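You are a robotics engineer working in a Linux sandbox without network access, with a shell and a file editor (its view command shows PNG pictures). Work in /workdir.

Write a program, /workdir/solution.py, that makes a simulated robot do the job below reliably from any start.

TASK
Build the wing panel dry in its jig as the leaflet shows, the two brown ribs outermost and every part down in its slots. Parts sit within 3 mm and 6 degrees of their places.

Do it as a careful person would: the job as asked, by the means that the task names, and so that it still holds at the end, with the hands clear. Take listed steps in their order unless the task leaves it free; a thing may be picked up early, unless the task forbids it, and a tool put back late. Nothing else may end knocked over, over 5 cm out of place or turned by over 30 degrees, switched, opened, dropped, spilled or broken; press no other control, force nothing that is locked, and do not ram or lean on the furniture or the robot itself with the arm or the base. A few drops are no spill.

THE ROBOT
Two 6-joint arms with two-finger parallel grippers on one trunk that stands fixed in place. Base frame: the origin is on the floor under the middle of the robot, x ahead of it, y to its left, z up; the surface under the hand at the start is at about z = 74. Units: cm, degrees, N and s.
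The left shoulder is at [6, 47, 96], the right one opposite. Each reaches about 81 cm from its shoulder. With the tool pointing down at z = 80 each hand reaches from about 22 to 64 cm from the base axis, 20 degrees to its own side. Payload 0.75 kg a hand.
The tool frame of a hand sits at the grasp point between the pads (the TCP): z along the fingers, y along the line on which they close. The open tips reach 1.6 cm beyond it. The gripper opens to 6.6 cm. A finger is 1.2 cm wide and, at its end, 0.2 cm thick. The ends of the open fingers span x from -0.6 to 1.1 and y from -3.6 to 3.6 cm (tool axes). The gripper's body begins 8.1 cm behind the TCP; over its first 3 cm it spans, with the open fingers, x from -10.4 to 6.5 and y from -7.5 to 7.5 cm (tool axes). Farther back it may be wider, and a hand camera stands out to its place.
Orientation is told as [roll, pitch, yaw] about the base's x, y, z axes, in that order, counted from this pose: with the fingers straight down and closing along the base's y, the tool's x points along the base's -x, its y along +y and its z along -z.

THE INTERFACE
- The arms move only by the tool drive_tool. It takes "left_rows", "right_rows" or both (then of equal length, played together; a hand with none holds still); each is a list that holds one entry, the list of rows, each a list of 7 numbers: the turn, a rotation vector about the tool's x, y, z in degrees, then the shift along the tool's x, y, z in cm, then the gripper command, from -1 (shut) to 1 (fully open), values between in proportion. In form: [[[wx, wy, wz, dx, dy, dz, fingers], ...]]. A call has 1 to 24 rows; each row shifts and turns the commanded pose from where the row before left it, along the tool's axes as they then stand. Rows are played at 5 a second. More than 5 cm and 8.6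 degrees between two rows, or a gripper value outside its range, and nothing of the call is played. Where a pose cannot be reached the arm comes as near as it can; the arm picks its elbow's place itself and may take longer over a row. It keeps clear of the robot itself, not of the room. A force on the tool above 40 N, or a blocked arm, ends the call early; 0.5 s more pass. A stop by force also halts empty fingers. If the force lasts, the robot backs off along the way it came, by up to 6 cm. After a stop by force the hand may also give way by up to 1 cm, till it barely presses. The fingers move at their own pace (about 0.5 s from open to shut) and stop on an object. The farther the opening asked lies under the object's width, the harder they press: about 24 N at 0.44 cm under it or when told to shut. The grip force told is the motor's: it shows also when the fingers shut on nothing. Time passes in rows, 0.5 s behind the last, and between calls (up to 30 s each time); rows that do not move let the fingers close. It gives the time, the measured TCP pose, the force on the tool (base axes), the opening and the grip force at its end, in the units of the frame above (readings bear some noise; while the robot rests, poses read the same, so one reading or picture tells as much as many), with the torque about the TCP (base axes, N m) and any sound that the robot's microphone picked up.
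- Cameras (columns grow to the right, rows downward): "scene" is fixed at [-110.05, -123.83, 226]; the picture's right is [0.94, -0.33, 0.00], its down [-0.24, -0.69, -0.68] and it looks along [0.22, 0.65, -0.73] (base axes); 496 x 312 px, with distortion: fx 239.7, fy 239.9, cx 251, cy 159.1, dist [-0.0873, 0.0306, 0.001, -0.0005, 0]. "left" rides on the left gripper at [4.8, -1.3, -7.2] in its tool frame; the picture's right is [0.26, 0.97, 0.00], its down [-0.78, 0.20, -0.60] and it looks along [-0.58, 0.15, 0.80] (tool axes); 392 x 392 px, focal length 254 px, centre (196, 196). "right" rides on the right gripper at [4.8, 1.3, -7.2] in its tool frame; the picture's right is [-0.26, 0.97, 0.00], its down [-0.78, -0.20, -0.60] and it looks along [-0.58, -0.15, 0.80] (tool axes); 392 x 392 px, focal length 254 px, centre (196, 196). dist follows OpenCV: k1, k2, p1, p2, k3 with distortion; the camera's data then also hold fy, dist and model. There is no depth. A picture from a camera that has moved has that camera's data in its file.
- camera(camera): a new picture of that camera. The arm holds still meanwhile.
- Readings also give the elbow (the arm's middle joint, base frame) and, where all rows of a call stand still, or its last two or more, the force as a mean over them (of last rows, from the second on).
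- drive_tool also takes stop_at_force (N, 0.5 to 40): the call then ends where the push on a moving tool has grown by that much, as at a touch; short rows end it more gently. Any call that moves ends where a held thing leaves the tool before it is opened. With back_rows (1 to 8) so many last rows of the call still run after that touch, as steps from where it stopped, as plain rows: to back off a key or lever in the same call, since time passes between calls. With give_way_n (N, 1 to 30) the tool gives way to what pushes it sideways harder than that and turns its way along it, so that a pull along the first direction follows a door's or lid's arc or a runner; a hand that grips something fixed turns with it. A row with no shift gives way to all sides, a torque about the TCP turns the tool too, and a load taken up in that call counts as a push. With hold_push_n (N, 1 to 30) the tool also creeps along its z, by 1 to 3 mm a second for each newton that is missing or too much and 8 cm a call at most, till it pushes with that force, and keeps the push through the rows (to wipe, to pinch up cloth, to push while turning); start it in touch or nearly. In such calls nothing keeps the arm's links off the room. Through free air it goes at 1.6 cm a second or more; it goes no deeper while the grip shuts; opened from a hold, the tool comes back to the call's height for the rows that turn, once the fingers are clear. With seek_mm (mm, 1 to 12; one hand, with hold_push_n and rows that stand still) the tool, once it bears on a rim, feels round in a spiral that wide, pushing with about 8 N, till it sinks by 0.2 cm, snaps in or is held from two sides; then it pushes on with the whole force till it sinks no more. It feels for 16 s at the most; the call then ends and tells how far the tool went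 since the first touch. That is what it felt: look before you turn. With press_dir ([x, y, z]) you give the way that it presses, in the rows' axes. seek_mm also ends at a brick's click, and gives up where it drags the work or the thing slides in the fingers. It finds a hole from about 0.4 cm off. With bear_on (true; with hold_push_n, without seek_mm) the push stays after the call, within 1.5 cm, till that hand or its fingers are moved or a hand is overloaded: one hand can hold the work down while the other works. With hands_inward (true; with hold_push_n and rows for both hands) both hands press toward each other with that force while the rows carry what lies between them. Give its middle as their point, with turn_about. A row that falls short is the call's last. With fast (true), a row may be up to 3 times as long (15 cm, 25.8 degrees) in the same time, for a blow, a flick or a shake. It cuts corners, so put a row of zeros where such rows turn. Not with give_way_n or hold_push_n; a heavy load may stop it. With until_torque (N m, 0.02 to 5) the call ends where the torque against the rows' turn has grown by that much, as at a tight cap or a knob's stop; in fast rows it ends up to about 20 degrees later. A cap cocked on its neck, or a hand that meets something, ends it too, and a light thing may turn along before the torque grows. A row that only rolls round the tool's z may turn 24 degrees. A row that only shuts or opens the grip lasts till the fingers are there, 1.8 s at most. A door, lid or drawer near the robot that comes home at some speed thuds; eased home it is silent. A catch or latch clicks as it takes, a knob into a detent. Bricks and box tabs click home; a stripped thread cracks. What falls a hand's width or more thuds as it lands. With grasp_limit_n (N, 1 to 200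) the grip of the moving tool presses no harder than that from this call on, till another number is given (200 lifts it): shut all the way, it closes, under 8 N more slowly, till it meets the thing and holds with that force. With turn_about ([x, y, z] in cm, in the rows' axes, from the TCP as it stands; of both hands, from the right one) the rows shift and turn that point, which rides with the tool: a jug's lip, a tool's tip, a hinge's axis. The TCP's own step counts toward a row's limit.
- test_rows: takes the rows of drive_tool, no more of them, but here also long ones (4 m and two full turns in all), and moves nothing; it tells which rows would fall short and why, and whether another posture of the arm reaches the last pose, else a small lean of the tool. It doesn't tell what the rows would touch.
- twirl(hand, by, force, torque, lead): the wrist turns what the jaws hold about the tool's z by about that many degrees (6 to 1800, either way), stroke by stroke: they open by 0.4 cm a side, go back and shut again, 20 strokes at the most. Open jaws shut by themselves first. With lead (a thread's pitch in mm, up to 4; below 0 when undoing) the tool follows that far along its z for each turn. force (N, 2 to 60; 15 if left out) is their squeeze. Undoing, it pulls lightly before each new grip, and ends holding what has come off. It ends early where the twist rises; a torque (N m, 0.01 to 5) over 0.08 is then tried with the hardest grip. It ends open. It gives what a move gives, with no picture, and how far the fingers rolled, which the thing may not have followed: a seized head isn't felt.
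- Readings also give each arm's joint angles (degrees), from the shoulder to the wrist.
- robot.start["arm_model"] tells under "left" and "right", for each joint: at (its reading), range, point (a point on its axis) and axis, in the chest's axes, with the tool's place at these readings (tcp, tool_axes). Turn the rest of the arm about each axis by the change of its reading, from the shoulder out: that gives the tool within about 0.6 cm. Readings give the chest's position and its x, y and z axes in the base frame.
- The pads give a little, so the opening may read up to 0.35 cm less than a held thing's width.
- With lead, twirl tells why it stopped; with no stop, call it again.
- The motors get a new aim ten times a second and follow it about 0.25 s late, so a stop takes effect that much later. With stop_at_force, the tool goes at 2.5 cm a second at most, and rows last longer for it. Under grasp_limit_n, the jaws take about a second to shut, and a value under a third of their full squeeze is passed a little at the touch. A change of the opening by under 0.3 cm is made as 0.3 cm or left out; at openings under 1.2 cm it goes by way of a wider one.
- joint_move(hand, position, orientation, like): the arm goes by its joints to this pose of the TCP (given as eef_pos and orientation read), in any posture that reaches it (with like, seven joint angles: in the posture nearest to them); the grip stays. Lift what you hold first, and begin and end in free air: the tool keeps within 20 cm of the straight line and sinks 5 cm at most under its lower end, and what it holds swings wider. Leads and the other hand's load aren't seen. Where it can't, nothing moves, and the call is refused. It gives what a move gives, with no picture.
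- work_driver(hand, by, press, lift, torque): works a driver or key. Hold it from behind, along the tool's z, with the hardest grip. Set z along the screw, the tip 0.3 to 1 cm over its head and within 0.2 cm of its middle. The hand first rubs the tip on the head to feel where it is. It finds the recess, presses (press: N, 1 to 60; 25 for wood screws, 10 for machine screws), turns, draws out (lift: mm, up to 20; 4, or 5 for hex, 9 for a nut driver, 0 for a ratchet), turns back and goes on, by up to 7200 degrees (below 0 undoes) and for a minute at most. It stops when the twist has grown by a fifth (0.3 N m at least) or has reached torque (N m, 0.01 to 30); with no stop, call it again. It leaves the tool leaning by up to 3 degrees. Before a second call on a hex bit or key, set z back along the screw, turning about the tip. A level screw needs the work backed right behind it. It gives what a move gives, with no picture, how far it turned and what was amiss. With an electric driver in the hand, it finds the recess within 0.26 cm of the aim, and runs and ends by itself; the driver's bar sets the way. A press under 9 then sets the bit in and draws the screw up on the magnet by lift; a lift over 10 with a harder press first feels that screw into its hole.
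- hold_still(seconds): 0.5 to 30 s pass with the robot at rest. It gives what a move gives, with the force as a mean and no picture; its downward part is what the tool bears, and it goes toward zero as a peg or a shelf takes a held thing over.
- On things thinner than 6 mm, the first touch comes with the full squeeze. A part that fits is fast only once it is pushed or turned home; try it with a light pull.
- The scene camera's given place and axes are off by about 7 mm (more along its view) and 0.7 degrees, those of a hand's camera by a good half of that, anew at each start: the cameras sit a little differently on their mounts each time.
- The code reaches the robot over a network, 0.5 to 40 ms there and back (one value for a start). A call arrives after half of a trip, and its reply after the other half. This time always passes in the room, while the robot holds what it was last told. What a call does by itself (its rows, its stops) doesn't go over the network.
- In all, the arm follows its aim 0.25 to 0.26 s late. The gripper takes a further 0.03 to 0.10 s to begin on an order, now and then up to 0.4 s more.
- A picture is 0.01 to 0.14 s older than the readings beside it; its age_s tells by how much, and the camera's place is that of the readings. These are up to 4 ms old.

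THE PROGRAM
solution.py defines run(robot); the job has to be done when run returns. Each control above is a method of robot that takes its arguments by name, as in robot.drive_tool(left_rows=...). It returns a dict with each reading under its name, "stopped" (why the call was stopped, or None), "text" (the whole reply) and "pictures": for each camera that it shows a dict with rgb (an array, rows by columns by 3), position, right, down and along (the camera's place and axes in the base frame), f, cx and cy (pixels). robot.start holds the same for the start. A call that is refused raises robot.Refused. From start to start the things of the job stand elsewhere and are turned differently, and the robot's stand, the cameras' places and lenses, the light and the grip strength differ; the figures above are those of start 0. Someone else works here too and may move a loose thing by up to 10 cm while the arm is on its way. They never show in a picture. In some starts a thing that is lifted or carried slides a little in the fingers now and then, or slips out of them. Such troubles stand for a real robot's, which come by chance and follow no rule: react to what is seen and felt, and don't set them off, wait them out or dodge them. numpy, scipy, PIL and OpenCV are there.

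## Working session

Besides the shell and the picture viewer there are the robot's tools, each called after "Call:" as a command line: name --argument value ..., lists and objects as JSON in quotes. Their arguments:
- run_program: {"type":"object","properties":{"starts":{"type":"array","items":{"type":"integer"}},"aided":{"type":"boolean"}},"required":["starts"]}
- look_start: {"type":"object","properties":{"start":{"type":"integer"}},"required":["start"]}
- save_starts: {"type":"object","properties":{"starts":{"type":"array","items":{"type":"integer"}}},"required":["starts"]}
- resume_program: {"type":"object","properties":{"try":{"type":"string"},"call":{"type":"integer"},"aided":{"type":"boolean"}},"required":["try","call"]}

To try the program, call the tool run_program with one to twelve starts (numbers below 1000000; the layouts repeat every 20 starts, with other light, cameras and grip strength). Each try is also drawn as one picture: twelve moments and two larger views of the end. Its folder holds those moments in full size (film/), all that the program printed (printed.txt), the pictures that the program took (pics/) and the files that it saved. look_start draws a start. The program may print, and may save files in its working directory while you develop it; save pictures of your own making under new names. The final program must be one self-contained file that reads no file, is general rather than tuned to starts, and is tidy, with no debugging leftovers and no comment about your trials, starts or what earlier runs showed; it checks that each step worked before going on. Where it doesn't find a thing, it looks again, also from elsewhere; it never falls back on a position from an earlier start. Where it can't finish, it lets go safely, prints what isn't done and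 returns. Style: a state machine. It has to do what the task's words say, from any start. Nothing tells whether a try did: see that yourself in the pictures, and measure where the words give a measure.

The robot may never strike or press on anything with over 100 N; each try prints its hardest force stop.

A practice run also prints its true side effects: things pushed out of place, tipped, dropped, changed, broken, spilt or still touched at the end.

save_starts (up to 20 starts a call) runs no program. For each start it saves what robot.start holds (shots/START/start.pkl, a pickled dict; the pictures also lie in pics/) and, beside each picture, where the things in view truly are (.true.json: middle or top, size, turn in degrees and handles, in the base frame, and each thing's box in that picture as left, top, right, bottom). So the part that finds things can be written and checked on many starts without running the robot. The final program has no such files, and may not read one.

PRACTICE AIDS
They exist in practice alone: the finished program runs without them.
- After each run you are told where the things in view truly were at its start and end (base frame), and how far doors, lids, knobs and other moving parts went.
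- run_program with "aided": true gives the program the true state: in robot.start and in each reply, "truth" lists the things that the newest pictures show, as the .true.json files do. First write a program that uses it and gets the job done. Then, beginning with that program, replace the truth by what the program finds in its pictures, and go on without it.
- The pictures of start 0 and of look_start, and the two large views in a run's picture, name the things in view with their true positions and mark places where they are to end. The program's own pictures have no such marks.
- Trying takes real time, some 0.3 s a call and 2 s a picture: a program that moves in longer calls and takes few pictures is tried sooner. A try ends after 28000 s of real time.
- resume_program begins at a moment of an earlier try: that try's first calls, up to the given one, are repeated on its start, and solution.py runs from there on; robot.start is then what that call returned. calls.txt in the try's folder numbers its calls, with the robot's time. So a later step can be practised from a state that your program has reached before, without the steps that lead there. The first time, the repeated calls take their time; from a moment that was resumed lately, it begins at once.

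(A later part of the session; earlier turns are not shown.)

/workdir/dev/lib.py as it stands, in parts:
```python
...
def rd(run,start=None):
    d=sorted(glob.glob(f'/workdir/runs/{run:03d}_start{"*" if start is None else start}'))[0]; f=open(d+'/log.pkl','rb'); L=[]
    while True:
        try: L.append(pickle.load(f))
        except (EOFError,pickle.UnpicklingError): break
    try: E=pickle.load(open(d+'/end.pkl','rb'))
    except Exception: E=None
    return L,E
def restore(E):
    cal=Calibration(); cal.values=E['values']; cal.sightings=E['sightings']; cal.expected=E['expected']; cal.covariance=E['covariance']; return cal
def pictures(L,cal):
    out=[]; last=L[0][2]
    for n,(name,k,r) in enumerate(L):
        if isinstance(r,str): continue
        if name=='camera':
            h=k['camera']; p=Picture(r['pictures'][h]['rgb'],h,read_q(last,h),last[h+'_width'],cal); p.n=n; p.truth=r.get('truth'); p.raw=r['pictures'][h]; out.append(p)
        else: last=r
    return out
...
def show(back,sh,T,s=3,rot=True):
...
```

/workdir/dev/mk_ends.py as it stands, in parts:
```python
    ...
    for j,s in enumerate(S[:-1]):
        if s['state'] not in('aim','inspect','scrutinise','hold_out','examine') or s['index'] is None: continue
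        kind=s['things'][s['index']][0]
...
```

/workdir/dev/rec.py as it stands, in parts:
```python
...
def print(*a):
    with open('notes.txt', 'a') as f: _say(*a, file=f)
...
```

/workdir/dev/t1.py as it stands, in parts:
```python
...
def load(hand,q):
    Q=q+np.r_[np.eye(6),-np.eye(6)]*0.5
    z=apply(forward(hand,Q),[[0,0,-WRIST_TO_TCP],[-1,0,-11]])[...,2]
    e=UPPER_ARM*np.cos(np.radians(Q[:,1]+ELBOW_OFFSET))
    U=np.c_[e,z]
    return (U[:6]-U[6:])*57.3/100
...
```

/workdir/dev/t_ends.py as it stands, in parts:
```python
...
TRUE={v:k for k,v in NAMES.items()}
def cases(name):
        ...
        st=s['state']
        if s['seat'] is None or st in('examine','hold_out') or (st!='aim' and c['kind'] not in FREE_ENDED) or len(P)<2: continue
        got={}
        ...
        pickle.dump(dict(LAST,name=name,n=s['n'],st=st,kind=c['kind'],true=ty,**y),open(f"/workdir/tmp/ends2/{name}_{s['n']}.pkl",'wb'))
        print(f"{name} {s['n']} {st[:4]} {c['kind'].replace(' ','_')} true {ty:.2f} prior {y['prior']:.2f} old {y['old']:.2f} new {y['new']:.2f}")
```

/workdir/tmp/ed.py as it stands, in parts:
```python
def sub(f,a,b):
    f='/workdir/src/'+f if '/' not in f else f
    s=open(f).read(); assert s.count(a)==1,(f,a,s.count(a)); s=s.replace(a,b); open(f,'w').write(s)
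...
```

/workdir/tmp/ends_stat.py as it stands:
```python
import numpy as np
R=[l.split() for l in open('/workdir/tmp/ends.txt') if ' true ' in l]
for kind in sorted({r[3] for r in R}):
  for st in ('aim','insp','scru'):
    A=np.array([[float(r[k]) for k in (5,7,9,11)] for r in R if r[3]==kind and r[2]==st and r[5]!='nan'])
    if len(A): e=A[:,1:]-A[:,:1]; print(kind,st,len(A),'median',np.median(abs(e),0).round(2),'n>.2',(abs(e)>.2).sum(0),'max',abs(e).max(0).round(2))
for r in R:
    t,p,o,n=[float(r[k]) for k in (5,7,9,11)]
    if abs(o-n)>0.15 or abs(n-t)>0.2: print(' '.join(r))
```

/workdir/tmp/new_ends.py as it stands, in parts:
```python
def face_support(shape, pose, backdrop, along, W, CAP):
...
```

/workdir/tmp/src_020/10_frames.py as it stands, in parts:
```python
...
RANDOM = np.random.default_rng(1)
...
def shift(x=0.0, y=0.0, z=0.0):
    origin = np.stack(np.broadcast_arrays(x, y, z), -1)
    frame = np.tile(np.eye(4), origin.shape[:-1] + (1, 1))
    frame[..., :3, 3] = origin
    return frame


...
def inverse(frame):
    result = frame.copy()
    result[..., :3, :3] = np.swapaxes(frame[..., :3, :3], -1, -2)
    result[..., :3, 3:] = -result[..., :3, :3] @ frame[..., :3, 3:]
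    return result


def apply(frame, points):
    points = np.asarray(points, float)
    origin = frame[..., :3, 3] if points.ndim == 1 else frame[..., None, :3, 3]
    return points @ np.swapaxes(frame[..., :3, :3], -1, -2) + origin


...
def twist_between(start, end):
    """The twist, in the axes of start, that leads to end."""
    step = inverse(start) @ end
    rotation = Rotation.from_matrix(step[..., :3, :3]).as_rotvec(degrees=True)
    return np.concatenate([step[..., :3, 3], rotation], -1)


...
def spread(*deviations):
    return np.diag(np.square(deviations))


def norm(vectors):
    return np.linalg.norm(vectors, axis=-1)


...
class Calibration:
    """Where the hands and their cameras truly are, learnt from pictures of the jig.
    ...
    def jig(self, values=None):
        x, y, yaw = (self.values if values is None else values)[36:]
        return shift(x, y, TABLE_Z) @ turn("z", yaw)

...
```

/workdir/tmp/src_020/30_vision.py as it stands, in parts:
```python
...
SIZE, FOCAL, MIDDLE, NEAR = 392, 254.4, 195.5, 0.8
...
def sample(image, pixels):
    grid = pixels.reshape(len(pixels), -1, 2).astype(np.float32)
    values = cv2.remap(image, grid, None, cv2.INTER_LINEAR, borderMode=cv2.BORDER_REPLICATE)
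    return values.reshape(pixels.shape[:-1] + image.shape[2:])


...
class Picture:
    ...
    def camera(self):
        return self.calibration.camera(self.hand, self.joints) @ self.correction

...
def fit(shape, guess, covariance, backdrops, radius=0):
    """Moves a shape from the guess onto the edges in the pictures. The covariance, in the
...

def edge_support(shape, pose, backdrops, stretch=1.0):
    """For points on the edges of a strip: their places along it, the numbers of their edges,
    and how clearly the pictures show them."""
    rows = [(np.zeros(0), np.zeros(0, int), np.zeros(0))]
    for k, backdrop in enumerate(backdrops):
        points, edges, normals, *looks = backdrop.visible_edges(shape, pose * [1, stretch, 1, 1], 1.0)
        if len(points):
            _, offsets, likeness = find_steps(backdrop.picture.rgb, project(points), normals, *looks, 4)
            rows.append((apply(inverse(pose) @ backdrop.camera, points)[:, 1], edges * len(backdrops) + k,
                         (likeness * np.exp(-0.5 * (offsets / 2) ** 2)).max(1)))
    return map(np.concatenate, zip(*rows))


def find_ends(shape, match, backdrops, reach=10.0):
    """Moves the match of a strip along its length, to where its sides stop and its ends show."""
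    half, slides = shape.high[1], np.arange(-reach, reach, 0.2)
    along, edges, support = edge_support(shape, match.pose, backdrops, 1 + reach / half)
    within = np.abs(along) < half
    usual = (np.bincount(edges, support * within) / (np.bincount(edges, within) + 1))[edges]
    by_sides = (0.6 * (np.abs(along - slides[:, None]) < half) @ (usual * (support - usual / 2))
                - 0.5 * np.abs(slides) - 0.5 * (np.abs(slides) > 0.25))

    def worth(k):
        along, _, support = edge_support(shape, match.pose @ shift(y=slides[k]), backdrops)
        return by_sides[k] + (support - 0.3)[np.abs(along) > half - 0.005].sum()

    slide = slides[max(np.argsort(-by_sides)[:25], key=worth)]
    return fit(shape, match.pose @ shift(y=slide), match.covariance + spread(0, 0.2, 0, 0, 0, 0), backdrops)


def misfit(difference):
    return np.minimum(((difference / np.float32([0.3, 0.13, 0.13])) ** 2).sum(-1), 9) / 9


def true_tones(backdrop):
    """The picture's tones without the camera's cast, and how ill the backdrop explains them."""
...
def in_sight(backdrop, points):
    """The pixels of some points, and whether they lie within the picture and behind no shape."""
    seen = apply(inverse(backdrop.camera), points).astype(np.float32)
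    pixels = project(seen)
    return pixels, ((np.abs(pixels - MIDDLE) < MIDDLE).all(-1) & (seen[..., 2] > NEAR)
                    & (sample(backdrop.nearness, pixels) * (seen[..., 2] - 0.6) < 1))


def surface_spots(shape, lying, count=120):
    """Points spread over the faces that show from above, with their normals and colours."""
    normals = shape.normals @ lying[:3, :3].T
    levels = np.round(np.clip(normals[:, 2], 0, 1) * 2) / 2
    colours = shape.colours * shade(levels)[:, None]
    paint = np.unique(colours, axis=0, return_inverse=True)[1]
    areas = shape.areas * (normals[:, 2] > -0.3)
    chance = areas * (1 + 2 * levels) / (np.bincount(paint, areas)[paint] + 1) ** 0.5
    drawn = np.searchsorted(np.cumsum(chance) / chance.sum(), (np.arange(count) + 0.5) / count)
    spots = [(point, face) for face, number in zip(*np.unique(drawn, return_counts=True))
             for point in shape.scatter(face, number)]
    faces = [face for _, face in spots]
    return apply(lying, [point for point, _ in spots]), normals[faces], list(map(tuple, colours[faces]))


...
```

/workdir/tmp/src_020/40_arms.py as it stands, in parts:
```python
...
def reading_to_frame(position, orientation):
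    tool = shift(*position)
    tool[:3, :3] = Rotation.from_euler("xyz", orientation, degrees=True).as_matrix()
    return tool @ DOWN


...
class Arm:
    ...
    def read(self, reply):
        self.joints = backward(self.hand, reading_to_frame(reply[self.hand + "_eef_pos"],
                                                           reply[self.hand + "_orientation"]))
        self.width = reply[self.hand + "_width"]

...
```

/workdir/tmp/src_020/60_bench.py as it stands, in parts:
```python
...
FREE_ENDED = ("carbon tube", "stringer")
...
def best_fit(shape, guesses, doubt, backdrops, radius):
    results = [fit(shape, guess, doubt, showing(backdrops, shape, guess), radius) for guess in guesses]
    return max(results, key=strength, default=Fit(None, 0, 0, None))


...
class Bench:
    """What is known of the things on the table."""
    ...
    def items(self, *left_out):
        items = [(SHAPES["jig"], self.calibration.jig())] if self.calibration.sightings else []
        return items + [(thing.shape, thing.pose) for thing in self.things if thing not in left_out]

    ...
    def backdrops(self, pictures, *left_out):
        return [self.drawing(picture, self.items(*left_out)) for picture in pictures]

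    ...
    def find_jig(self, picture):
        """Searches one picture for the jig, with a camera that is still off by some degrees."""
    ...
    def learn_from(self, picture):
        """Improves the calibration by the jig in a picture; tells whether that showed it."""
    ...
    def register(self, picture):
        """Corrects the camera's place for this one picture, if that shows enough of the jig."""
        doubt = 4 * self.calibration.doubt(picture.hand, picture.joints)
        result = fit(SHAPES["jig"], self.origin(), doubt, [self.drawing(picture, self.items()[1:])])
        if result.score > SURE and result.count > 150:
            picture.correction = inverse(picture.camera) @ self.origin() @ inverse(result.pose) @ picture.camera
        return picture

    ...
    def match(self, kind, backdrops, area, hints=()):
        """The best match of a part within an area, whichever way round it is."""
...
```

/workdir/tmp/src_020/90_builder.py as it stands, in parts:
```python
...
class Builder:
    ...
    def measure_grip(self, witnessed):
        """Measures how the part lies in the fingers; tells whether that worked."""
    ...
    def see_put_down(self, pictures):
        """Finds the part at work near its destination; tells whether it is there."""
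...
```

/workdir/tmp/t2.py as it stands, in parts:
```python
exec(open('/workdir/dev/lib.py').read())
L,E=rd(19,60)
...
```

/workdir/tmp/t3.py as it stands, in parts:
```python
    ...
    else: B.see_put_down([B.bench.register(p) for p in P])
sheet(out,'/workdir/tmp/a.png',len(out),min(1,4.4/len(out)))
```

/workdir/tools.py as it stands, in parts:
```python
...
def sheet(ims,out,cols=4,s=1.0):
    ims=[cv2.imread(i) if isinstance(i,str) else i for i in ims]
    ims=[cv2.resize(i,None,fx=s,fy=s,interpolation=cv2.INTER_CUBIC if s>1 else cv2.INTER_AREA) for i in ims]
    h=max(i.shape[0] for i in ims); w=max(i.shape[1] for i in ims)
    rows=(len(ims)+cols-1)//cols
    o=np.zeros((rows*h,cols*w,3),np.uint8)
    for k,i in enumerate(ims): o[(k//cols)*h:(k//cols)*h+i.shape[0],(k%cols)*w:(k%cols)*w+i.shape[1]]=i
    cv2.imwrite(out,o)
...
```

```bash
cd /workdir/tmp && cat ed.py && cp ../src/30_vision.py old_vision.py && python3 - <<'EOF'
from ed import *
f='30_vision.py'
src=open('/workdir/src/'+f).read()
a=src.index('def edge_support('); b=src.index('def misfit(')
block=src[a:b]
src=src[:a]+src[b:]
es=block[:block.index('def find_ends(')]
new=es+'''def face_support(shape, pose, backdrop, along):
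    """For places along a strip and beyond its ends: how well the picture there matches the
    strip's own faces next to the nearer end, in pixels for each cm."""
    toward = apply(inverse(pose), backdrop.camera[:3, 3]) * [1, 0, 1]
    shares = np.maximum(shape.areas * (shape.normals @ toward), 0)
    middles = np.array([shape.vertices[face].mean(0) for face in shape.faces]) * [1, 0, 1]
    points = apply(pose, middles[:, None] + along[:, None] * [0, 1, 0])
    pixels, free = in_sight(backdrop, points)
    free &= sample(np.float32(backdrop.hidden), pixels) == 0
    seen, unexplained = (sample(image, pixels) for image in true_tones(backdrop))
    gains = np.zeros(free.shape)
    for k in np.flatnonzero(shares):
        for half in (free[k] & (along < 0), free[k] & (along > 0)):
            sure = half & (np.abs(np.abs(along) - shape.high[1] + 4) < 4)
            if sure.sum() > 10:
                unlike = misfit(seen[k, half] - np.median(seen[k, sure], 0))
                gains[k, half] = np.minimum(unexplained[k, half], 0.15) - unlike
    scale = np.minimum(FOCAL / norm(points - backdrop.camera[:3, 3]), 15)
    return shares @ (gains * scale) / (shares.sum() + 1e-9)


def find_ends(shape, match, backdrops, reach=10.0, step=0.1):
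    """Moves the match of a strip along its length, to where its sides and faces stop and its
    ends show."""
    half, slides = shape.high[1], np.arange(-reach, reach, step)
    along, edges, support = edge_support(shape, match.pose, backdrops, 1 + reach / half)
    within = np.abs(along) < half
    usual = (np.bincount(edges, support * within) / (np.bincount(edges, within) + 1))[edges]
    places = np.arange(-half - reach, half + reach, step) + step / 2
    faces = sum(face_support(shape, match.pose, backdrop, places) for backdrop in backdrops)
    lengthwise = (0.6 * (np.abs(along - slides[:, None]) < half) @ (usual * (support - usual / 2))
                  + 2.5 * step * (np.abs(places - slides[:, None]) < half) @ faces
                  - 0.5 * np.abs(slides) - 0.5 * (np.abs(slides) > 0.25))

    def worth(k):
        along, _, support = edge_support(shape, match.pose @ shift(y=slides[k]), backdrops)
        return lengthwise[k] + (support - 0.3)[np.abs(along) > half - 0.005].sum()

    slide = slides[max(np.argsort(-lengthwise)[:25], key=worth)]
    return fit(shape, match.pose @ shift(y=slide), match.covariance + spread(0, 0.2, 0, 0, 0, 0), backdrops)


'''
k=src.index('def surface_spots(')
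src=src[:k]+new+src[k:]
open('/workdir/src/'+f,'w').write(src)
old=block[block.index('def find_ends('):].replace('def find_ends(','def old_ends(')
open('old_ends.py','w').write(old)
EOF
cd /workdir && cat > dev/t_ends2.py <<'EOF'
from t_ends import *
import lib
exec(open('/workdir/tmp/old_ends.py').read())
new=lib.find_ends
for name in sys.argv[1:]:
    for c,s,B,P in cases(name):
        st=s['state']
        if st=='hold_out' or (st in('inspect','scrutinise') and c['kind'] not in FREE_ENDED) or len(P)<2: continue
        got={}
        def both(shape,m,bd):
            got['prior']=m; got['old']=old_ends(shape,m,bd); got['new']=new(shape,m,bd); return got['new']
        lib.find_ends=both
        if st=='aim':
            B.picture=lambda arm:P[0]; B.witness=lambda:[B.bench.register(P[1])]
            try: B.measure_grip(True)
            except Interrupted: continue
        elif st=='examine':
            th=B.thing; bd=B.bench.backdrops(P,th); after=c['nx']['things']
            if len(after)!=len(s['things']): continue
            m=best_fit(th.shape,[after[s['index']][1]@shift(y=RANDOM.uniform(-1,1))],spread(.1,.01,.1,.3,2,.3),bd,0)
            if not m.count: continue
            both(th.shape,m,bd)
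            e={k:apply(inverse(after[s['index']][1])@v.pose,th.shape.centre)[1] for k,v in got.items()}
            print(f"{name} {s['n']} exam {c['kind'].replace(' ','_')} true 0 prior {e['prior']:.2f} old {e['old']:.2f} new {e['new']:.2f}"); continue
        else: B.see_put_down([B.bench.register(p) for p in P])
        if not got: continue
        y={k:apply(inverse(B.calibration.jig())@v.pose,B.thing.shape.centre)[1] for k,v in got.items()}
        t=[t for p in P for t in (p.truth or []) if t['name']==TRUE[c['kind']]]; ty=np.nan
        if t:
            jy=round((B.calibration.jig()[1,3]+18.45)/5)*5-18.45; ty=t[-1]['centre'][1]-jy
        print(f"{name} {s['n']} {st[:4]} {c['kind'].replace(' ','_')} true {ty:.2f} prior {y['prior']:.2f} old {y['old']:.2f} new {y['new']:.2f}")
EOF
sed -i "s/for st in ('aim','insp','scru')/for st in ('aim','insp','scru','exam')/" tmp/ends_stat.py
(time dev/par dev/t_ends2.py $(ls tmp/ends | sed 's/.pkl//') > tmp/ends.txt) 2>&1 | grep real; grep -v "true" tmp/ends.txt | head; python3 tmp/ends_stat.py
```

```text
def sub(f,a,b):
    f='/workdir/src/'+f if '/' not in f else f
    s=open(f).read(); assert s.count(a)==1,(f,a,s.count(a)); s=s.replace(a,b); open(f,'w').write(s)
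def between(f,a,b,new):
    f='/workdir/src/'+f if '/' not in f else f
    s=open(f).read(); assert s.count(a)==1,(f,a,s.count(a)); i=s.index(a); j=s.index(b,i+1); open(f,'w').write(s[:i]+new+s[j:])
Still running in the background as job /tmp/bash_jobs.1000/190cf65f3bbb (pid 8922).
```

```bash
cd /tmp/bash_jobs.1000/190cf65f3bbb && ls && cat rc stdout stderr; wc -l /workdir/tmp/o1 /workdir/tmp/o2; pgrep -af t_ends2 | cut -c1-80
```

```text
pid
rc
stderr
stdout
waiter
0
def sub(f,a,b):
    f='/workdir/src/'+f if '/' not in f else f
    s=open(f).read(); assert s.count(a)==1,(f,a,s.count(a)); s=s.replace(a,b); open(f,'w').write(s)
def between(f,a,b,new):
    f='/workdir/src/'+f if '/' not in f else f
    s=open(f).read(); assert s.count(a)==1,(f,a,s.count(a)); i=s.index(a); j=s.index(b,i+1); open(f,'w').write(s[:i]+new+s[j:])
real	11m8.424s
carbon_tube aim 25 median [0.04 0.04 0.04] n>.2 [2 2 0] max [0.84 0.86 0.17]
carbon_tube insp 26 median [0.04 0.04 0.03] n>.2 [0 0 0] max [0.19 0.15 0.15]
carbon_tube scru 2 median [0.02 0.02 0.02] n>.2 [0 0 0] max [0.02 0.03 0.03]
carbon_tube exam 38 median [0.5  0.06 0.08] n>.2 [34 10 12] max [0.99 0.84 0.84]
leading_edge aim 31 median [0.04 0.05 0.05] n>.2 [0 0 0] max [0.12 0.14 0.14]
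leading_edge exam 36 median [0.57 0.05 0.04] n>.2 [28  3  3] max [1.   0.41 0.41]
main_spar aim 28 median [0.06 0.06 0.05] n>.2 [0 0 0] max [0.15 0.16 0.15]
main_spar exam 41 median [0.6  0.01 0.01] n>.2 [32  0  0] max [0.94 0.1  0.1 ]
rear_spar aim 27 median [0.05 0.05 0.05] n>.2 [0 0 0] max [0.16 0.15 0.16]
rear_spar exam 42 median [0.42 0.01 0.02] n>.2 [28  0  0] max [0.96 0.14 0.14]
stringer aim 27 median [0.04 0.04 0.04] n>.2 [1 0 0] max [0.22 0.2  0.2 ]
stringer insp 27 median [0.04 0.05 0.05] n>.2 [1 0 0] max [1.65 0.16 0.16]
stringer scru 8 median [0.06 0.05 0.05] n>.2 [0 0 0] max [0.14 0.14 0.14]
stringer exam 37 median [0.51 0.01 0.01] n>.2 [31  1  1] max [0.99 1.53 1.64]
trailing_edge aim 36 median [0.06 0.06 0.06] n>.2 [1 0 0] max [6.66 0.18 0.18]
trailing_edge exam 41 median [0.6 0.  0. ] n>.2 [36  2  2] max [1.   0.31 0.31]
16_26 637 exam carbon_tube true 0 prior 0.24 old 0.01 new -0.64
18_46 738 exam leading_edge true 0 prior 0.35 old 0.27 new 0.26
18_53 615 exam carbon_tube true 0 prior 0.29 old 0.22 new 0.21
18_53 767 exam trailing_edge true 0 prior 0.43 old 0.31 new 0.31
18_57 612 exam carbon_tube true 0 prior -0.47 old -0.27 new -0.28
20_102 930 exam carbon_tube true 0 prior 0.25 old 0.22 new 0.22
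20_106 622 exam carbon_tube true 0 prior 0.60 old 0.51 new 0.49
20_106 670 aim carbon_tube true nan prior -0.12 old -0.86 new -1.73
16_24 533 exam carbon_tube true 0 prior -0.76 old 0.84 new 0.84
16_24 550 aim carbon_tube true -0.95 prior -0.11 old -0.09 new -0.97
16_24 614 exam stringer true 0 prior -0.18 old -1.53 new -1.64
16_24 645 exam leading_edge true 0 prior -0.58 old -0.41 new -0.41
16_37 607 exam carbon_tube true 0 prior 0.30 old 0.26 new 0.26
18_41 566 exam carbon_tube true 0 prior -0.31 old -0.24 new -0.23
18_59 653 exam carbon_tube true 0 prior -0.46 old -0.29 new -0.29
18_59 670 aim carbon_tube true -0.15 prior -0.03 old 0.17 new -0.00
18_59 718 exam leading_edge true 0 prior 0.37 old 0.23 new 0.23
20_103 645 aim carbon_tube true nan prior 0.11 old 1.29 new 0.12
20_103 679 aim carbon_tube true nan prior 0.05 old 0.58 new 0.05
20_103 715 aim carbon_tube true nan prior -0.13 old 0.63 new -0.16
20_105 524 exam carbon_tube true 0 prior -0.59 old 0.20 new 0.21
20_105 632 exam trailing_edge true 0 prior -0.53 old -0.22 new -0.23
20_109 568 exam carbon_tube true 0 prior -0.38 old -0.23 new -0.24
20_111 602 exam carbon_tube true 0 prior -0.42 old -0.31 new -0.31
  315 /workdir/tmp/o1
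  285 /workdir/tmp/o2
  600 total
```

```bash
cd /workdir && grep -v "^     " runs/020_start110/notes.txt | awk '/approach leading/{f=1} f' | cut -c1-170 | sed -n '1,62p'; echo ...; grep -v "^     " runs/020_start110/notes.txt | tail -32 | cut -c1-150
```

```text
[597] approach leading edge right cost 1.8 lean 12 at [-0.   -2.5   0.53] [ 43.93 -30.78  76.48] up [0.01 0.01 1.  ] heading 93
   located leading edge 0.56 278 [ 0.01 -0.04 -0.02 -0.08  0.09  0.13] max [0.04 0.05 0.04]
[599] pick
   width 1.65 grasp [ 0.06  0.   -0.07 -0.   -0.07  0.  ]
[609] carry
[610] aim
   located leading edge 0.52 267 [ 0.01  0.25  0.17 -0.02 -0.21 -0.22] max [0.08 0.26 0.17]
   in hand [-0.28 -0.    0.11  0.25  0.02 -0.17] width 1.65
[613] carry
[615] aim
   located leading edge 0.44 148 [-0.02 -0.03 -0.04 -0.31 -0.03  0.23] max [0.03 0.08 0.13]
   in hand [ 0.03  0.01 -0.02 -0.02  0.31  0.23] width 1.65
[616] insert
[620] release
[623] inspect
   located leading edge 0.52 251 [ 0.01 -0.05  0.03 -0.49 -0.01  0.09] max [0.05 0.03 0.17]
   rest [ 43.78 -30.74  75.28] 
[626] approach leading edge right cost 1.8 lean 12 at [-0.   -2.5   0.53] [ 43.83 -30.73  76.46] up [-0.   -0.01  1.  ] heading 93
   located leading edge 0.59 267 [-0.01 -0.03 -0.03  0.12 -0.04 -0.02] max [0.04 0.01 0.06]
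[628] pick
   width 1.65 grasp [ 0.03  0.    0.09 -0.    0.16 -0.  ]
[636] carry
[637] aim
   located leading edge 0.49 146 [-0.03 -0.01  0.03 -0.27 -0.16  0.08] max [0.01 0.05 0.1 ]
   in hand [-0.    0.02  0.04  0.14  0.27  0.11] width 1.65
[638] insert
[641] release
[644] inspect
   located leading edge 0.54 255 [ 0.03 -0.06  0.03 -0.49  0.04 -0.09] max [0.06 0.06 0.16]
   rest [ 43.78 -30.74  75.28] 
[647] approach leading edge right cost 1.8 lean 12 at [-0.   -2.5   0.53] [ 43.83 -30.7   76.45] up [-0.   -0.01  1.  ] heading 93
   located leading edge 0.58 287 [-0.01 -0.04 -0.04  0.07  0.08 -0.03] max [0.05 0.02 0.06]
[649] pick
   width 1.65 grasp [-0.05  0.    0.01 -0.   -0.21 -0.  ]
[656] carry
[657] aim
   located leading edge 0.57 284 [-0.    0.25  0.43  1.27 -0.35 -0.04] max [0.02 0.25 0.78]
   in hand [-0.32  0.    0.31  0.35 -1.27  0.03] width 1.65
[660] carry
[662] aim
   located leading edge 0.48 146 [-0.02 -0.23 -0.3  -0.85 -0.2   0.09] max [0.23 0.04 0.52]
   in hand [ 0.27  0.01 -0.21  0.18  0.85  0.12] width 1.65
[663] insert
[666] release
[669] inspect
   located leading edge 0.58 252 [-0.02 -0.01 -0.01  0.01 -0.05  0.01] max [0.01 0.02 0.02]
   rest [ 43.78 -30.74  75.28] 
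[672] approach leading edge right cost 1.8 lean 12 at [-0.   -2.5   0.53] [ 43.8  -30.75  76.41] up [-0.  0.  1.] heading 93
   located leading edge 0.6 279 [-0.03 -0.03 -0.02 -0.02  0.07 -0.05] max [0.03 0.04 0.03]
[674] pick
   width 1.65 grasp [ 0.02 -0.    0.08  0.   -0.01 -0.  ]
[681] carry
[682] aim
   located leading edge 0.47 147 [-0.03 -0.01  0.05 -0.5  -0.21  0.03] max [0.01 0.04 0.19]
   in hand [-0.01  0.03  0.07  0.2   0.5   0.07] width 1.65
[683] insert
[687] release
[690] inspect
   located leading edge 0.58 257 [ 0.    0.   -0.02  0.13  0.07  0.01] max [0.   0.01 0.06]
   rest [ 43.78 -30.74  75.28] 
[693] approach leading edge right cost 1.8 lean 12 at [-0.   -2.5   0.53] [ 43.79 -30.73  76.4 ] up [-0.  0.  1.] heading 93
   located leading edge 0.63 253 [-0.03 -0.04 -0.01 -0.07 -0.03 -0.02] max [0.04 0.03 0.04]
...
[1064] check
   located main spar 0.49 777 [-0.03 -0.04  0.03 -0.12 -0.27  0.01] max [0.05 0.04 0.07]
   located rear spar 0.58 774 [ 0.04  0.02  0.07  0.07 -0.24  0.05] max [0.05 0.02 0.09]
   located foam rib 0.41 540 [ 0.02  0.1   0.12 -0.72 -0.38 -0.05] max [0.02 0.14 0.17]
   located end rib 0.64 287 [ 0.04  0.07  0.11 -0.5   0.02 -0.3 ] max [0.05 0.13 0.12]
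   located foam rib 0.38 502 [ 0.   -0.    0.06 -1.17 -0.06 -0.28] max [0.   0.08 0.07]
   located foam rib 0.33 471 [ 0.01  0.03  0.02 -0.26 -0.53 -0.41] max [0.02 0.09 0.08]
   located end rib 0.53 331 [ 0.01  0.01  0.03 -0.06 -0.52 -0.13] max [0.02 0.03 0.09]
   located foam rib 0.43 538 [ 0.02  0.06  0.09 -0.77 -0.31 -0.23] max [0.02 0.12 0.13]
   located foam rib 0.31 502 [-0.03  0.04  0.05  0.69  0.18 -0.16] max [0.03 0.05 0.07]
   located carbon tube 0.36 615 [ 0.55 -0.04 -0.08  1.24  6.32  0.03] max [0.67 0.07 0.49]
[1076] scrutinise
   located carbon tube 0.42 589 [ 0.06  0.07  0.02 -0.05  0.02  0.05] max [0.07 0.07 0.03]
   SEAT [58.95  0.98 76.38] OK
[1082] check
   located main spar 0.49 751 [-0.05  0.02 -0.04 -0.47  0.19 -0.1 ] max [0.08 0.04 0.18]
   located rear spar 0.56 741 [ 0.05  0.    0.05  0.23 -0.53 -0.02] max [0.05 0.   0.12]
   located foam rib 0.37 469 [ 0.01  0.04 -0.02 -0.76 -0.25 -0.05] max [0.01 0.09 0.05]
   located end rib 0.6 366 [ 0.03  0.02  0.02  0.   -0.25 -0.18] max [0.03 0.04 0.05]
   located foam rib 0.37 405 [ 0.02  0.03 -0.03 -0.12  0.24 -0.31] max [0.04 0.07 0.05]
   located foam rib 0.35 508 [-0.01  0.05  0.04  0.52  0.06 -0.28] max [0.02 0.09 0.05]
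   located end rib 0.64 354 [ 0.02 -0.04  0.13  0.22  0.2   0.08] max [0.03 0.06 0.15]
   located foam rib 0.37 514 [-0.    0.03  0.   -0.46  0.04 -0.26] max [0.   0.07 0.01]
   located foam rib 0.41 519 [ 0.01  0.01  0.12  0.74  0.02 -0.29] max [0.02 0.05 0.13]
   located carbon tube 0.34 613 [ 0.01  0.02 -0.01  0.28 -0.03  0.01] max [0.01 0.02 0.09]
   located stringer 0.54 1027 [ 0.12 -0.03  0.02  0.05 -1.02  0.07] max [0.14 0.04 0.04]
   located leading edge 0.62 604 [ 0.03  0.01  0.06 -0.18  0.11  0.12] max [0.06 0.02 0.11]
   located trailing edge 0.68 652 [0.06 0.06 0.03 0.21 0.19 0.08] max [0.08 0.06 0.1 ]
   located servo mount 0.25 341 [ 0.05  0.05  0.02 -0.84 -0.46 -0.17] max [0.05 0.1  0.07]
   located servo mount 0.28 365 [ 0.09  0.06 -0.04 -1.08 -0.4  -0.3 ] max [0.1  0.12 0.1 ]
[1096] finish
The wing panel is built.
```

```bash
cd /workdir && cat > tmp/t4.py <<'EOF'
exec(open('/workdir/dev/lib.py').read())
L,E=rd(20,100); cal=restore(E)
P=[p for p in pictures(L,cal) if p.n<92]
print([(p.n,p.hand) for p in P])
sheet([cv2.putText(np.ascontiguousarray(p.rgb[:,:,::-1].astype(np.uint8)),str(p.n)+p.hand[0],(5,25),0,0.9,(0,255,255),2) for p in P[:21]],'/workdir/tmp/a.png',7,0.62)
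print(cal.values[:18],cal.values[18:36],cal.values[36:])
EOF
python3 tmp/t4.py
```

```text
[(4, 'right'), (7, 'right'), (9, 'right'), (11, 'right'), (14, 'right'), (17, 'right'), (19, 'right'), (23, 'left'), (25, 'left'), (27, 'left'), (29, 'left'), (31, 'left'), (33, 'left'), (35, 'left'), (37, 'left'), (39, 'left'), (41, 'left'), (43, 'left'), (45, 'left'), (48, 'right'), (51, 'right'), (53, 'right'), (56, 'right'), (59, 'right'), (61, 'right'), (64, 'right'), (68, 'left'), (70, 'left'), (72, 'left'), (74, 'left'), (76, 'left'), (78, 'left'), (80, 'left'), (82, 'left'), (84, 'left'), (86, 'left'), (88, 'left'), (90, 'left')]
[-0.42 -0.46 -0.98  0.3  -0.37 -0.38 -0.1   0.27 -0.43  2.24 -1.15  1.73  0.38 -0.03 -0.08 -0.15 -0.07  0.05] [-0.11  0.01  0.34  0.04  0.59  0.51  0.08 -0.15 -0.05 -2.57 -0.87  1.01 -0.38  0.03 -0.05 -0.18  0.15  0.05] [56.73  0.76 -0.68]
```

View /workdir/tmp/a.png

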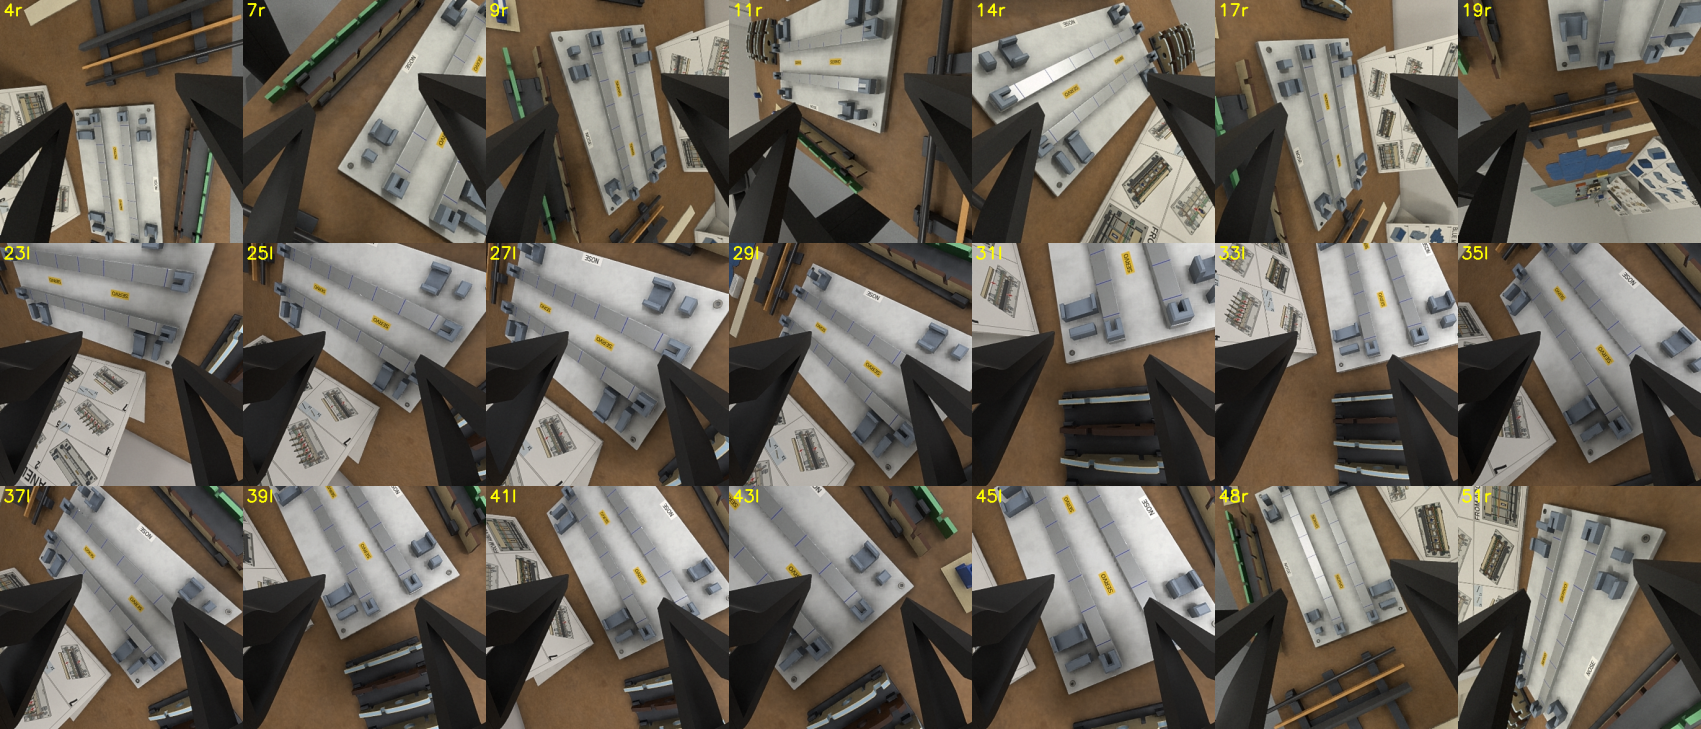

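```bash
cd /workdir && cat > tmp/t4.py <<'EOF'
exec(open('/workdir/dev/lib.py').read())
for k in range(100,112):
    d=f'/workdir/runs/020_start{k}'; E=pickle.load(open(d+'/end.pkl','rb')); st=pickle.load(open(d+'/log.pkl','rb'))[2]
    o=''
    for h,sl in (('left',0),('right',18)):
        p=st['pictures'][h]; T=reading_to_frame(st[h+'_eef_pos'],st[h+'_orientation'])
        o+=f" {h} f {p['f']:.1f} c {p['cx']:.0f} {apply(inverse(T),p['position'])} mount {E['values'][sl:sl+6]}"
    print(k,o)
L,E=rd(20,100); cal=Calibration(); b=Bench(cal)
P=[p for p in pictures(L,cal) if p.n<47]
b.find_jig(P[0]); fit0=fit
def fit(*a):
    r=fit0(*a); print('    ',round(float(r.score),2),r.count,twist_between(a[1],r.pose)); return r
for p in P[1:]:
    print(p.n,p.hand); print('  ->',b.learn_from(p))
EOF
python3 tmp/t4.py
```

```text
100  left f 254.4 c 196 [ 4.62 -1.31 -7.11] mount [-0.42 -0.46 -0.98  0.3  -0.37 -0.38] right f 254.4 c 196 [ 4.82  1.14 -7.31] mount [-0.11  0.01  0.34  0.04  0.59  0.51]
101  left f 254.4 c 196 [ 4.69 -1.27 -7.34] mount [ 0.56 -0.28 -0.78  0.05  0.14 -0.03] right f 254.4 c 196 [ 4.73  1.14 -7.29] mount [ 0.11 -0.16 -0.23  0.02  0.2  -0.01]
102  left f 254.4 c 196 [ 4.89 -1.34 -7.31] mount [ 0.29 -0.02  0.13 -0.03 -0.14 -0.26] right f 254.4 c 196 [ 4.97  1.32 -7.29] mount [ 0.26  0.03  0.33 -0.18 -0.24 -0.28]
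103  left f 254.4 c 196 [ 4.8  -1.18 -7.28] mount [-0.14 -0.04  0.41  0.26 -0.18  0.07] right f 254.4 c 196 [ 4.68  1.29 -7.32] mount [ 0.41  0.28 -0.86 -0.17  0.23  0.02]
104  left f 254.4 c 196 [ 4.73 -1.27 -7.31] mount [ 0.15 -0.38  0.97  0.12  0.08  0.18] right f 254.4 c 196 [ 4.77  1.16 -7.27] mount [-0.03 -0.3   0.11 -0.22  0.08 -0.05]
105  left f 254.4 c 196 [ 4.95 -1.31 -7.3 ] mount [-0.07 -0.04 -0.22 -0.08 -0.02 -0.04] right f 254.4 c 196 [ 4.91  1.42 -7.3 ] mount [-0.12 -0.01  0.2  -0.17  0.08  0.1 ]
106  left f 254.4 c 196 [ 4.88 -1.15 -7.3 ] mount [ 0.19 -0.1  -0.16  0.42 -0.2  -0.24] right f 254.4 c 196 [ 4.71  1.38 -7.32] mount [-0.15 -0.02 -0.44  0.42 -0.25 -0.13]
107  left f 254.4 c 196 [ 4.92 -1.2  -7.3 ] mount [ 0.1   0.05  0.05 -0.11  0.18  0.11] right f 254.4 c 196 [ 4.77  1.41 -7.32] mount [ 0.33  0.06 -0.03  0.19  0.45  0.25]
108  left f 254.4 c 196 [ 4.78 -1.34 -7.32] mount [0.15 0.46 0.47 0.36 0.1  0.03] right f 254.4 c 196 [ 4.84  1.13 -7.28] mount [-0.31  0.07 -0.96  0.04 -0.13 -0.12]
109  left f 254.4 c 196 [ 4.72 -1.25 -7.33] mount [ 0.27  0.04  0.4  -0.07  0.11  0.02] right f 254.4 c 196 [ 4.6   1.08 -7.13] mount [-0.21 -0.09 -1.    0.16 -0.15 -0.05]
110  left f 254.4 c 196 [ 4.76 -1.28 -7.31] mount [ 0.05 -0.27  0.27 -0.22 -0.02  0.05] right f 254.4 c 196 [ 4.76  1.18 -7.27] mount [ 0.11 -0.17  0.06 -0.16 -0.13 -0.14]
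111  left f 254.4 c 196 [ 4.97 -1.23 -7.34] mount [-0.07  0.1   0.12  0.27 -0.15 -0.03] right f 254.4 c 196 [ 4.87  1.48 -7.3 ] mount [ 0.35  0.11  0.15 -0.17  0.24  0.17]
7 right
     0.52 978 [ 0.27  0.01  0.18  0.06  0.81 -0.3 ]
     0.52 973 [-0.   -0.   -0.   -0.01  0.03 -0.  ]
  -> True
9 right
     0.57 1297 [ 0.   -0.17 -0.27 -0.43  0.68 -0.47]
     0.57 1294 [-0.   -0.    0.   -0.01  0.01 -0.01]
  -> True
11 right
     0.48 967 [ 0.05  0.04  0.06  0.29 -0.1  -0.02]
     0.48 974 [ 0.    0.01 -0.    0.03 -0.   -0.  ]
  -> True
14 right
     0.43 1260 [ 0.05 -0.02 -0.09 -0.   -0.04  0.03]
     0.43 1259 [-0.   -0.   -0.   -0.    0.01  0.01]
  -> True
17 right
     0.56 1261 [-0.08  0.01 -0.03 -0.01  0.03 -0.06]
     0.56 1267 [-0.    0.    0.    0.    0.02 -0.  ]
  -> True
19 right
     0.48 684 [-0.08  0.03  0.05  0.04  0.07 -0.03]
     0.48 684 [ 0.    0.01  0.04  0.09  0.09 -0.04]
  -> True
23 left
     0.29 800 [-1.27  2.37 -1.9   3.04 -0.55 -2.09]
     0.29 795 [-1.27  2.37 -1.9   3.03 -0.57 -2.1 ]
     0.29 798 [-1.28  2.37 -1.89  3.02 -0.56 -2.11]
  -> False
25 left
     0.23 790 [-1.41  2.25 -2.03  2.8  -0.72 -2.12]
     0.25 767 [-1.4   2.25 -2.04  2.77 -0.82 -2.12]
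     0.22 783 [-1.4   2.24 -2.04  2.78 -0.77 -2.12]
  -> False
27 left
     0.27 769 [-1.87  1.78 -2.05  2.34 -0.88 -2.46]
     0.27 765 [-1.87  1.78 -2.06  2.33 -0.91 -2.46]
     0.13 1027 [-1.9   1.64 -1.14 -1.05  0.21 -2.47]
  -> False
29 left
     0.24 557 [-1.68  1.68 -2.04  2.34 -0.98 -2.31]
     0.24 569 [-1.69  1.69 -2.04  2.33 -0.98 -2.32]
     0.25 548 [-1.68  1.68 -2.05  2.29 -1.07 -2.31]
  -> False
31 left
     0.21 509 [-3.39  2.11 -2.68  2.8  -0.06 -2.83]
     0.2 516 [-3.4   2.1  -2.65  2.64 -0.04 -2.83]
     0.21 508 [-3.39  2.1  -2.66  2.68 -0.07 -2.83]
  -> False
33 left
     0.19 378 [-2.97  2.4  -2.81  2.98 -0.48 -2.44]
     0.2 376 [-2.98  2.39 -2.87  3.1  -0.47 -2.46]
     0.2 370 [-2.97  2.4  -2.83  3.03 -0.58 -2.44]
  -> False
35 left
     0.2 612 [-1.92  2.08 -2.18  2.62 -1.07 -2.37]
     0.2 601 [-1.92  2.08 -2.18  2.63 -1.03 -2.38]
     0.22 621 [-1.92  2.08 -2.19  2.63 -1.04 -2.37]
  -> False
37 left
     0.29 608 [-1.57  2.15 -2.02  2.73 -0.85 -2.39]
     0.28 595 [-1.58  2.14 -2.    2.78 -0.86 -2.36]
     0.29 600 [-1.58  2.15 -2.01  2.73 -0.91 -2.4 ]
  -> False
39 left
     0.16 553 [-2.58  2.52 -2.41  2.57 -0.38 -2.16]
     0.15 628 [-2.5   2.54 -2.43  2.83 -1.   -1.94]
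     0.16 584 [-2.54  2.49 -2.18  1.79 -0.81 -2.08]
  -> False
41 left
     0.15 461 [-1.95  2.69 -2.36  3.01 -0.49 -2.21]
     0.2 592 [-1.97  2.65 -2.11  1.67 -1.06 -2.29]
     0.15 568 [-1.92  2.65 -2.13  1.93 -1.84 -2.26]
  -> False
43 left
     0.23 719 [-2.47  2.23 -2.01  2.52 -0.21 -2.56]
     0.22 729 [-2.47  2.22 -1.98  2.42 -0.12 -2.54]
     0.21 724 [-2.47  2.23 -2.    2.47 -0.19 -2.55]
  -> False
45 left
     0.05 651 [-2.3   0.41 -2.24  2.52 -1.97 -2.14]
     0.18 686 [-2.23  2.19 -2.17  2.73 -1.16 -2.27]
     0.03 876 [-2.23 -1.01 -1.09 -2.49 -2.91 -1.67]
  -> False
```

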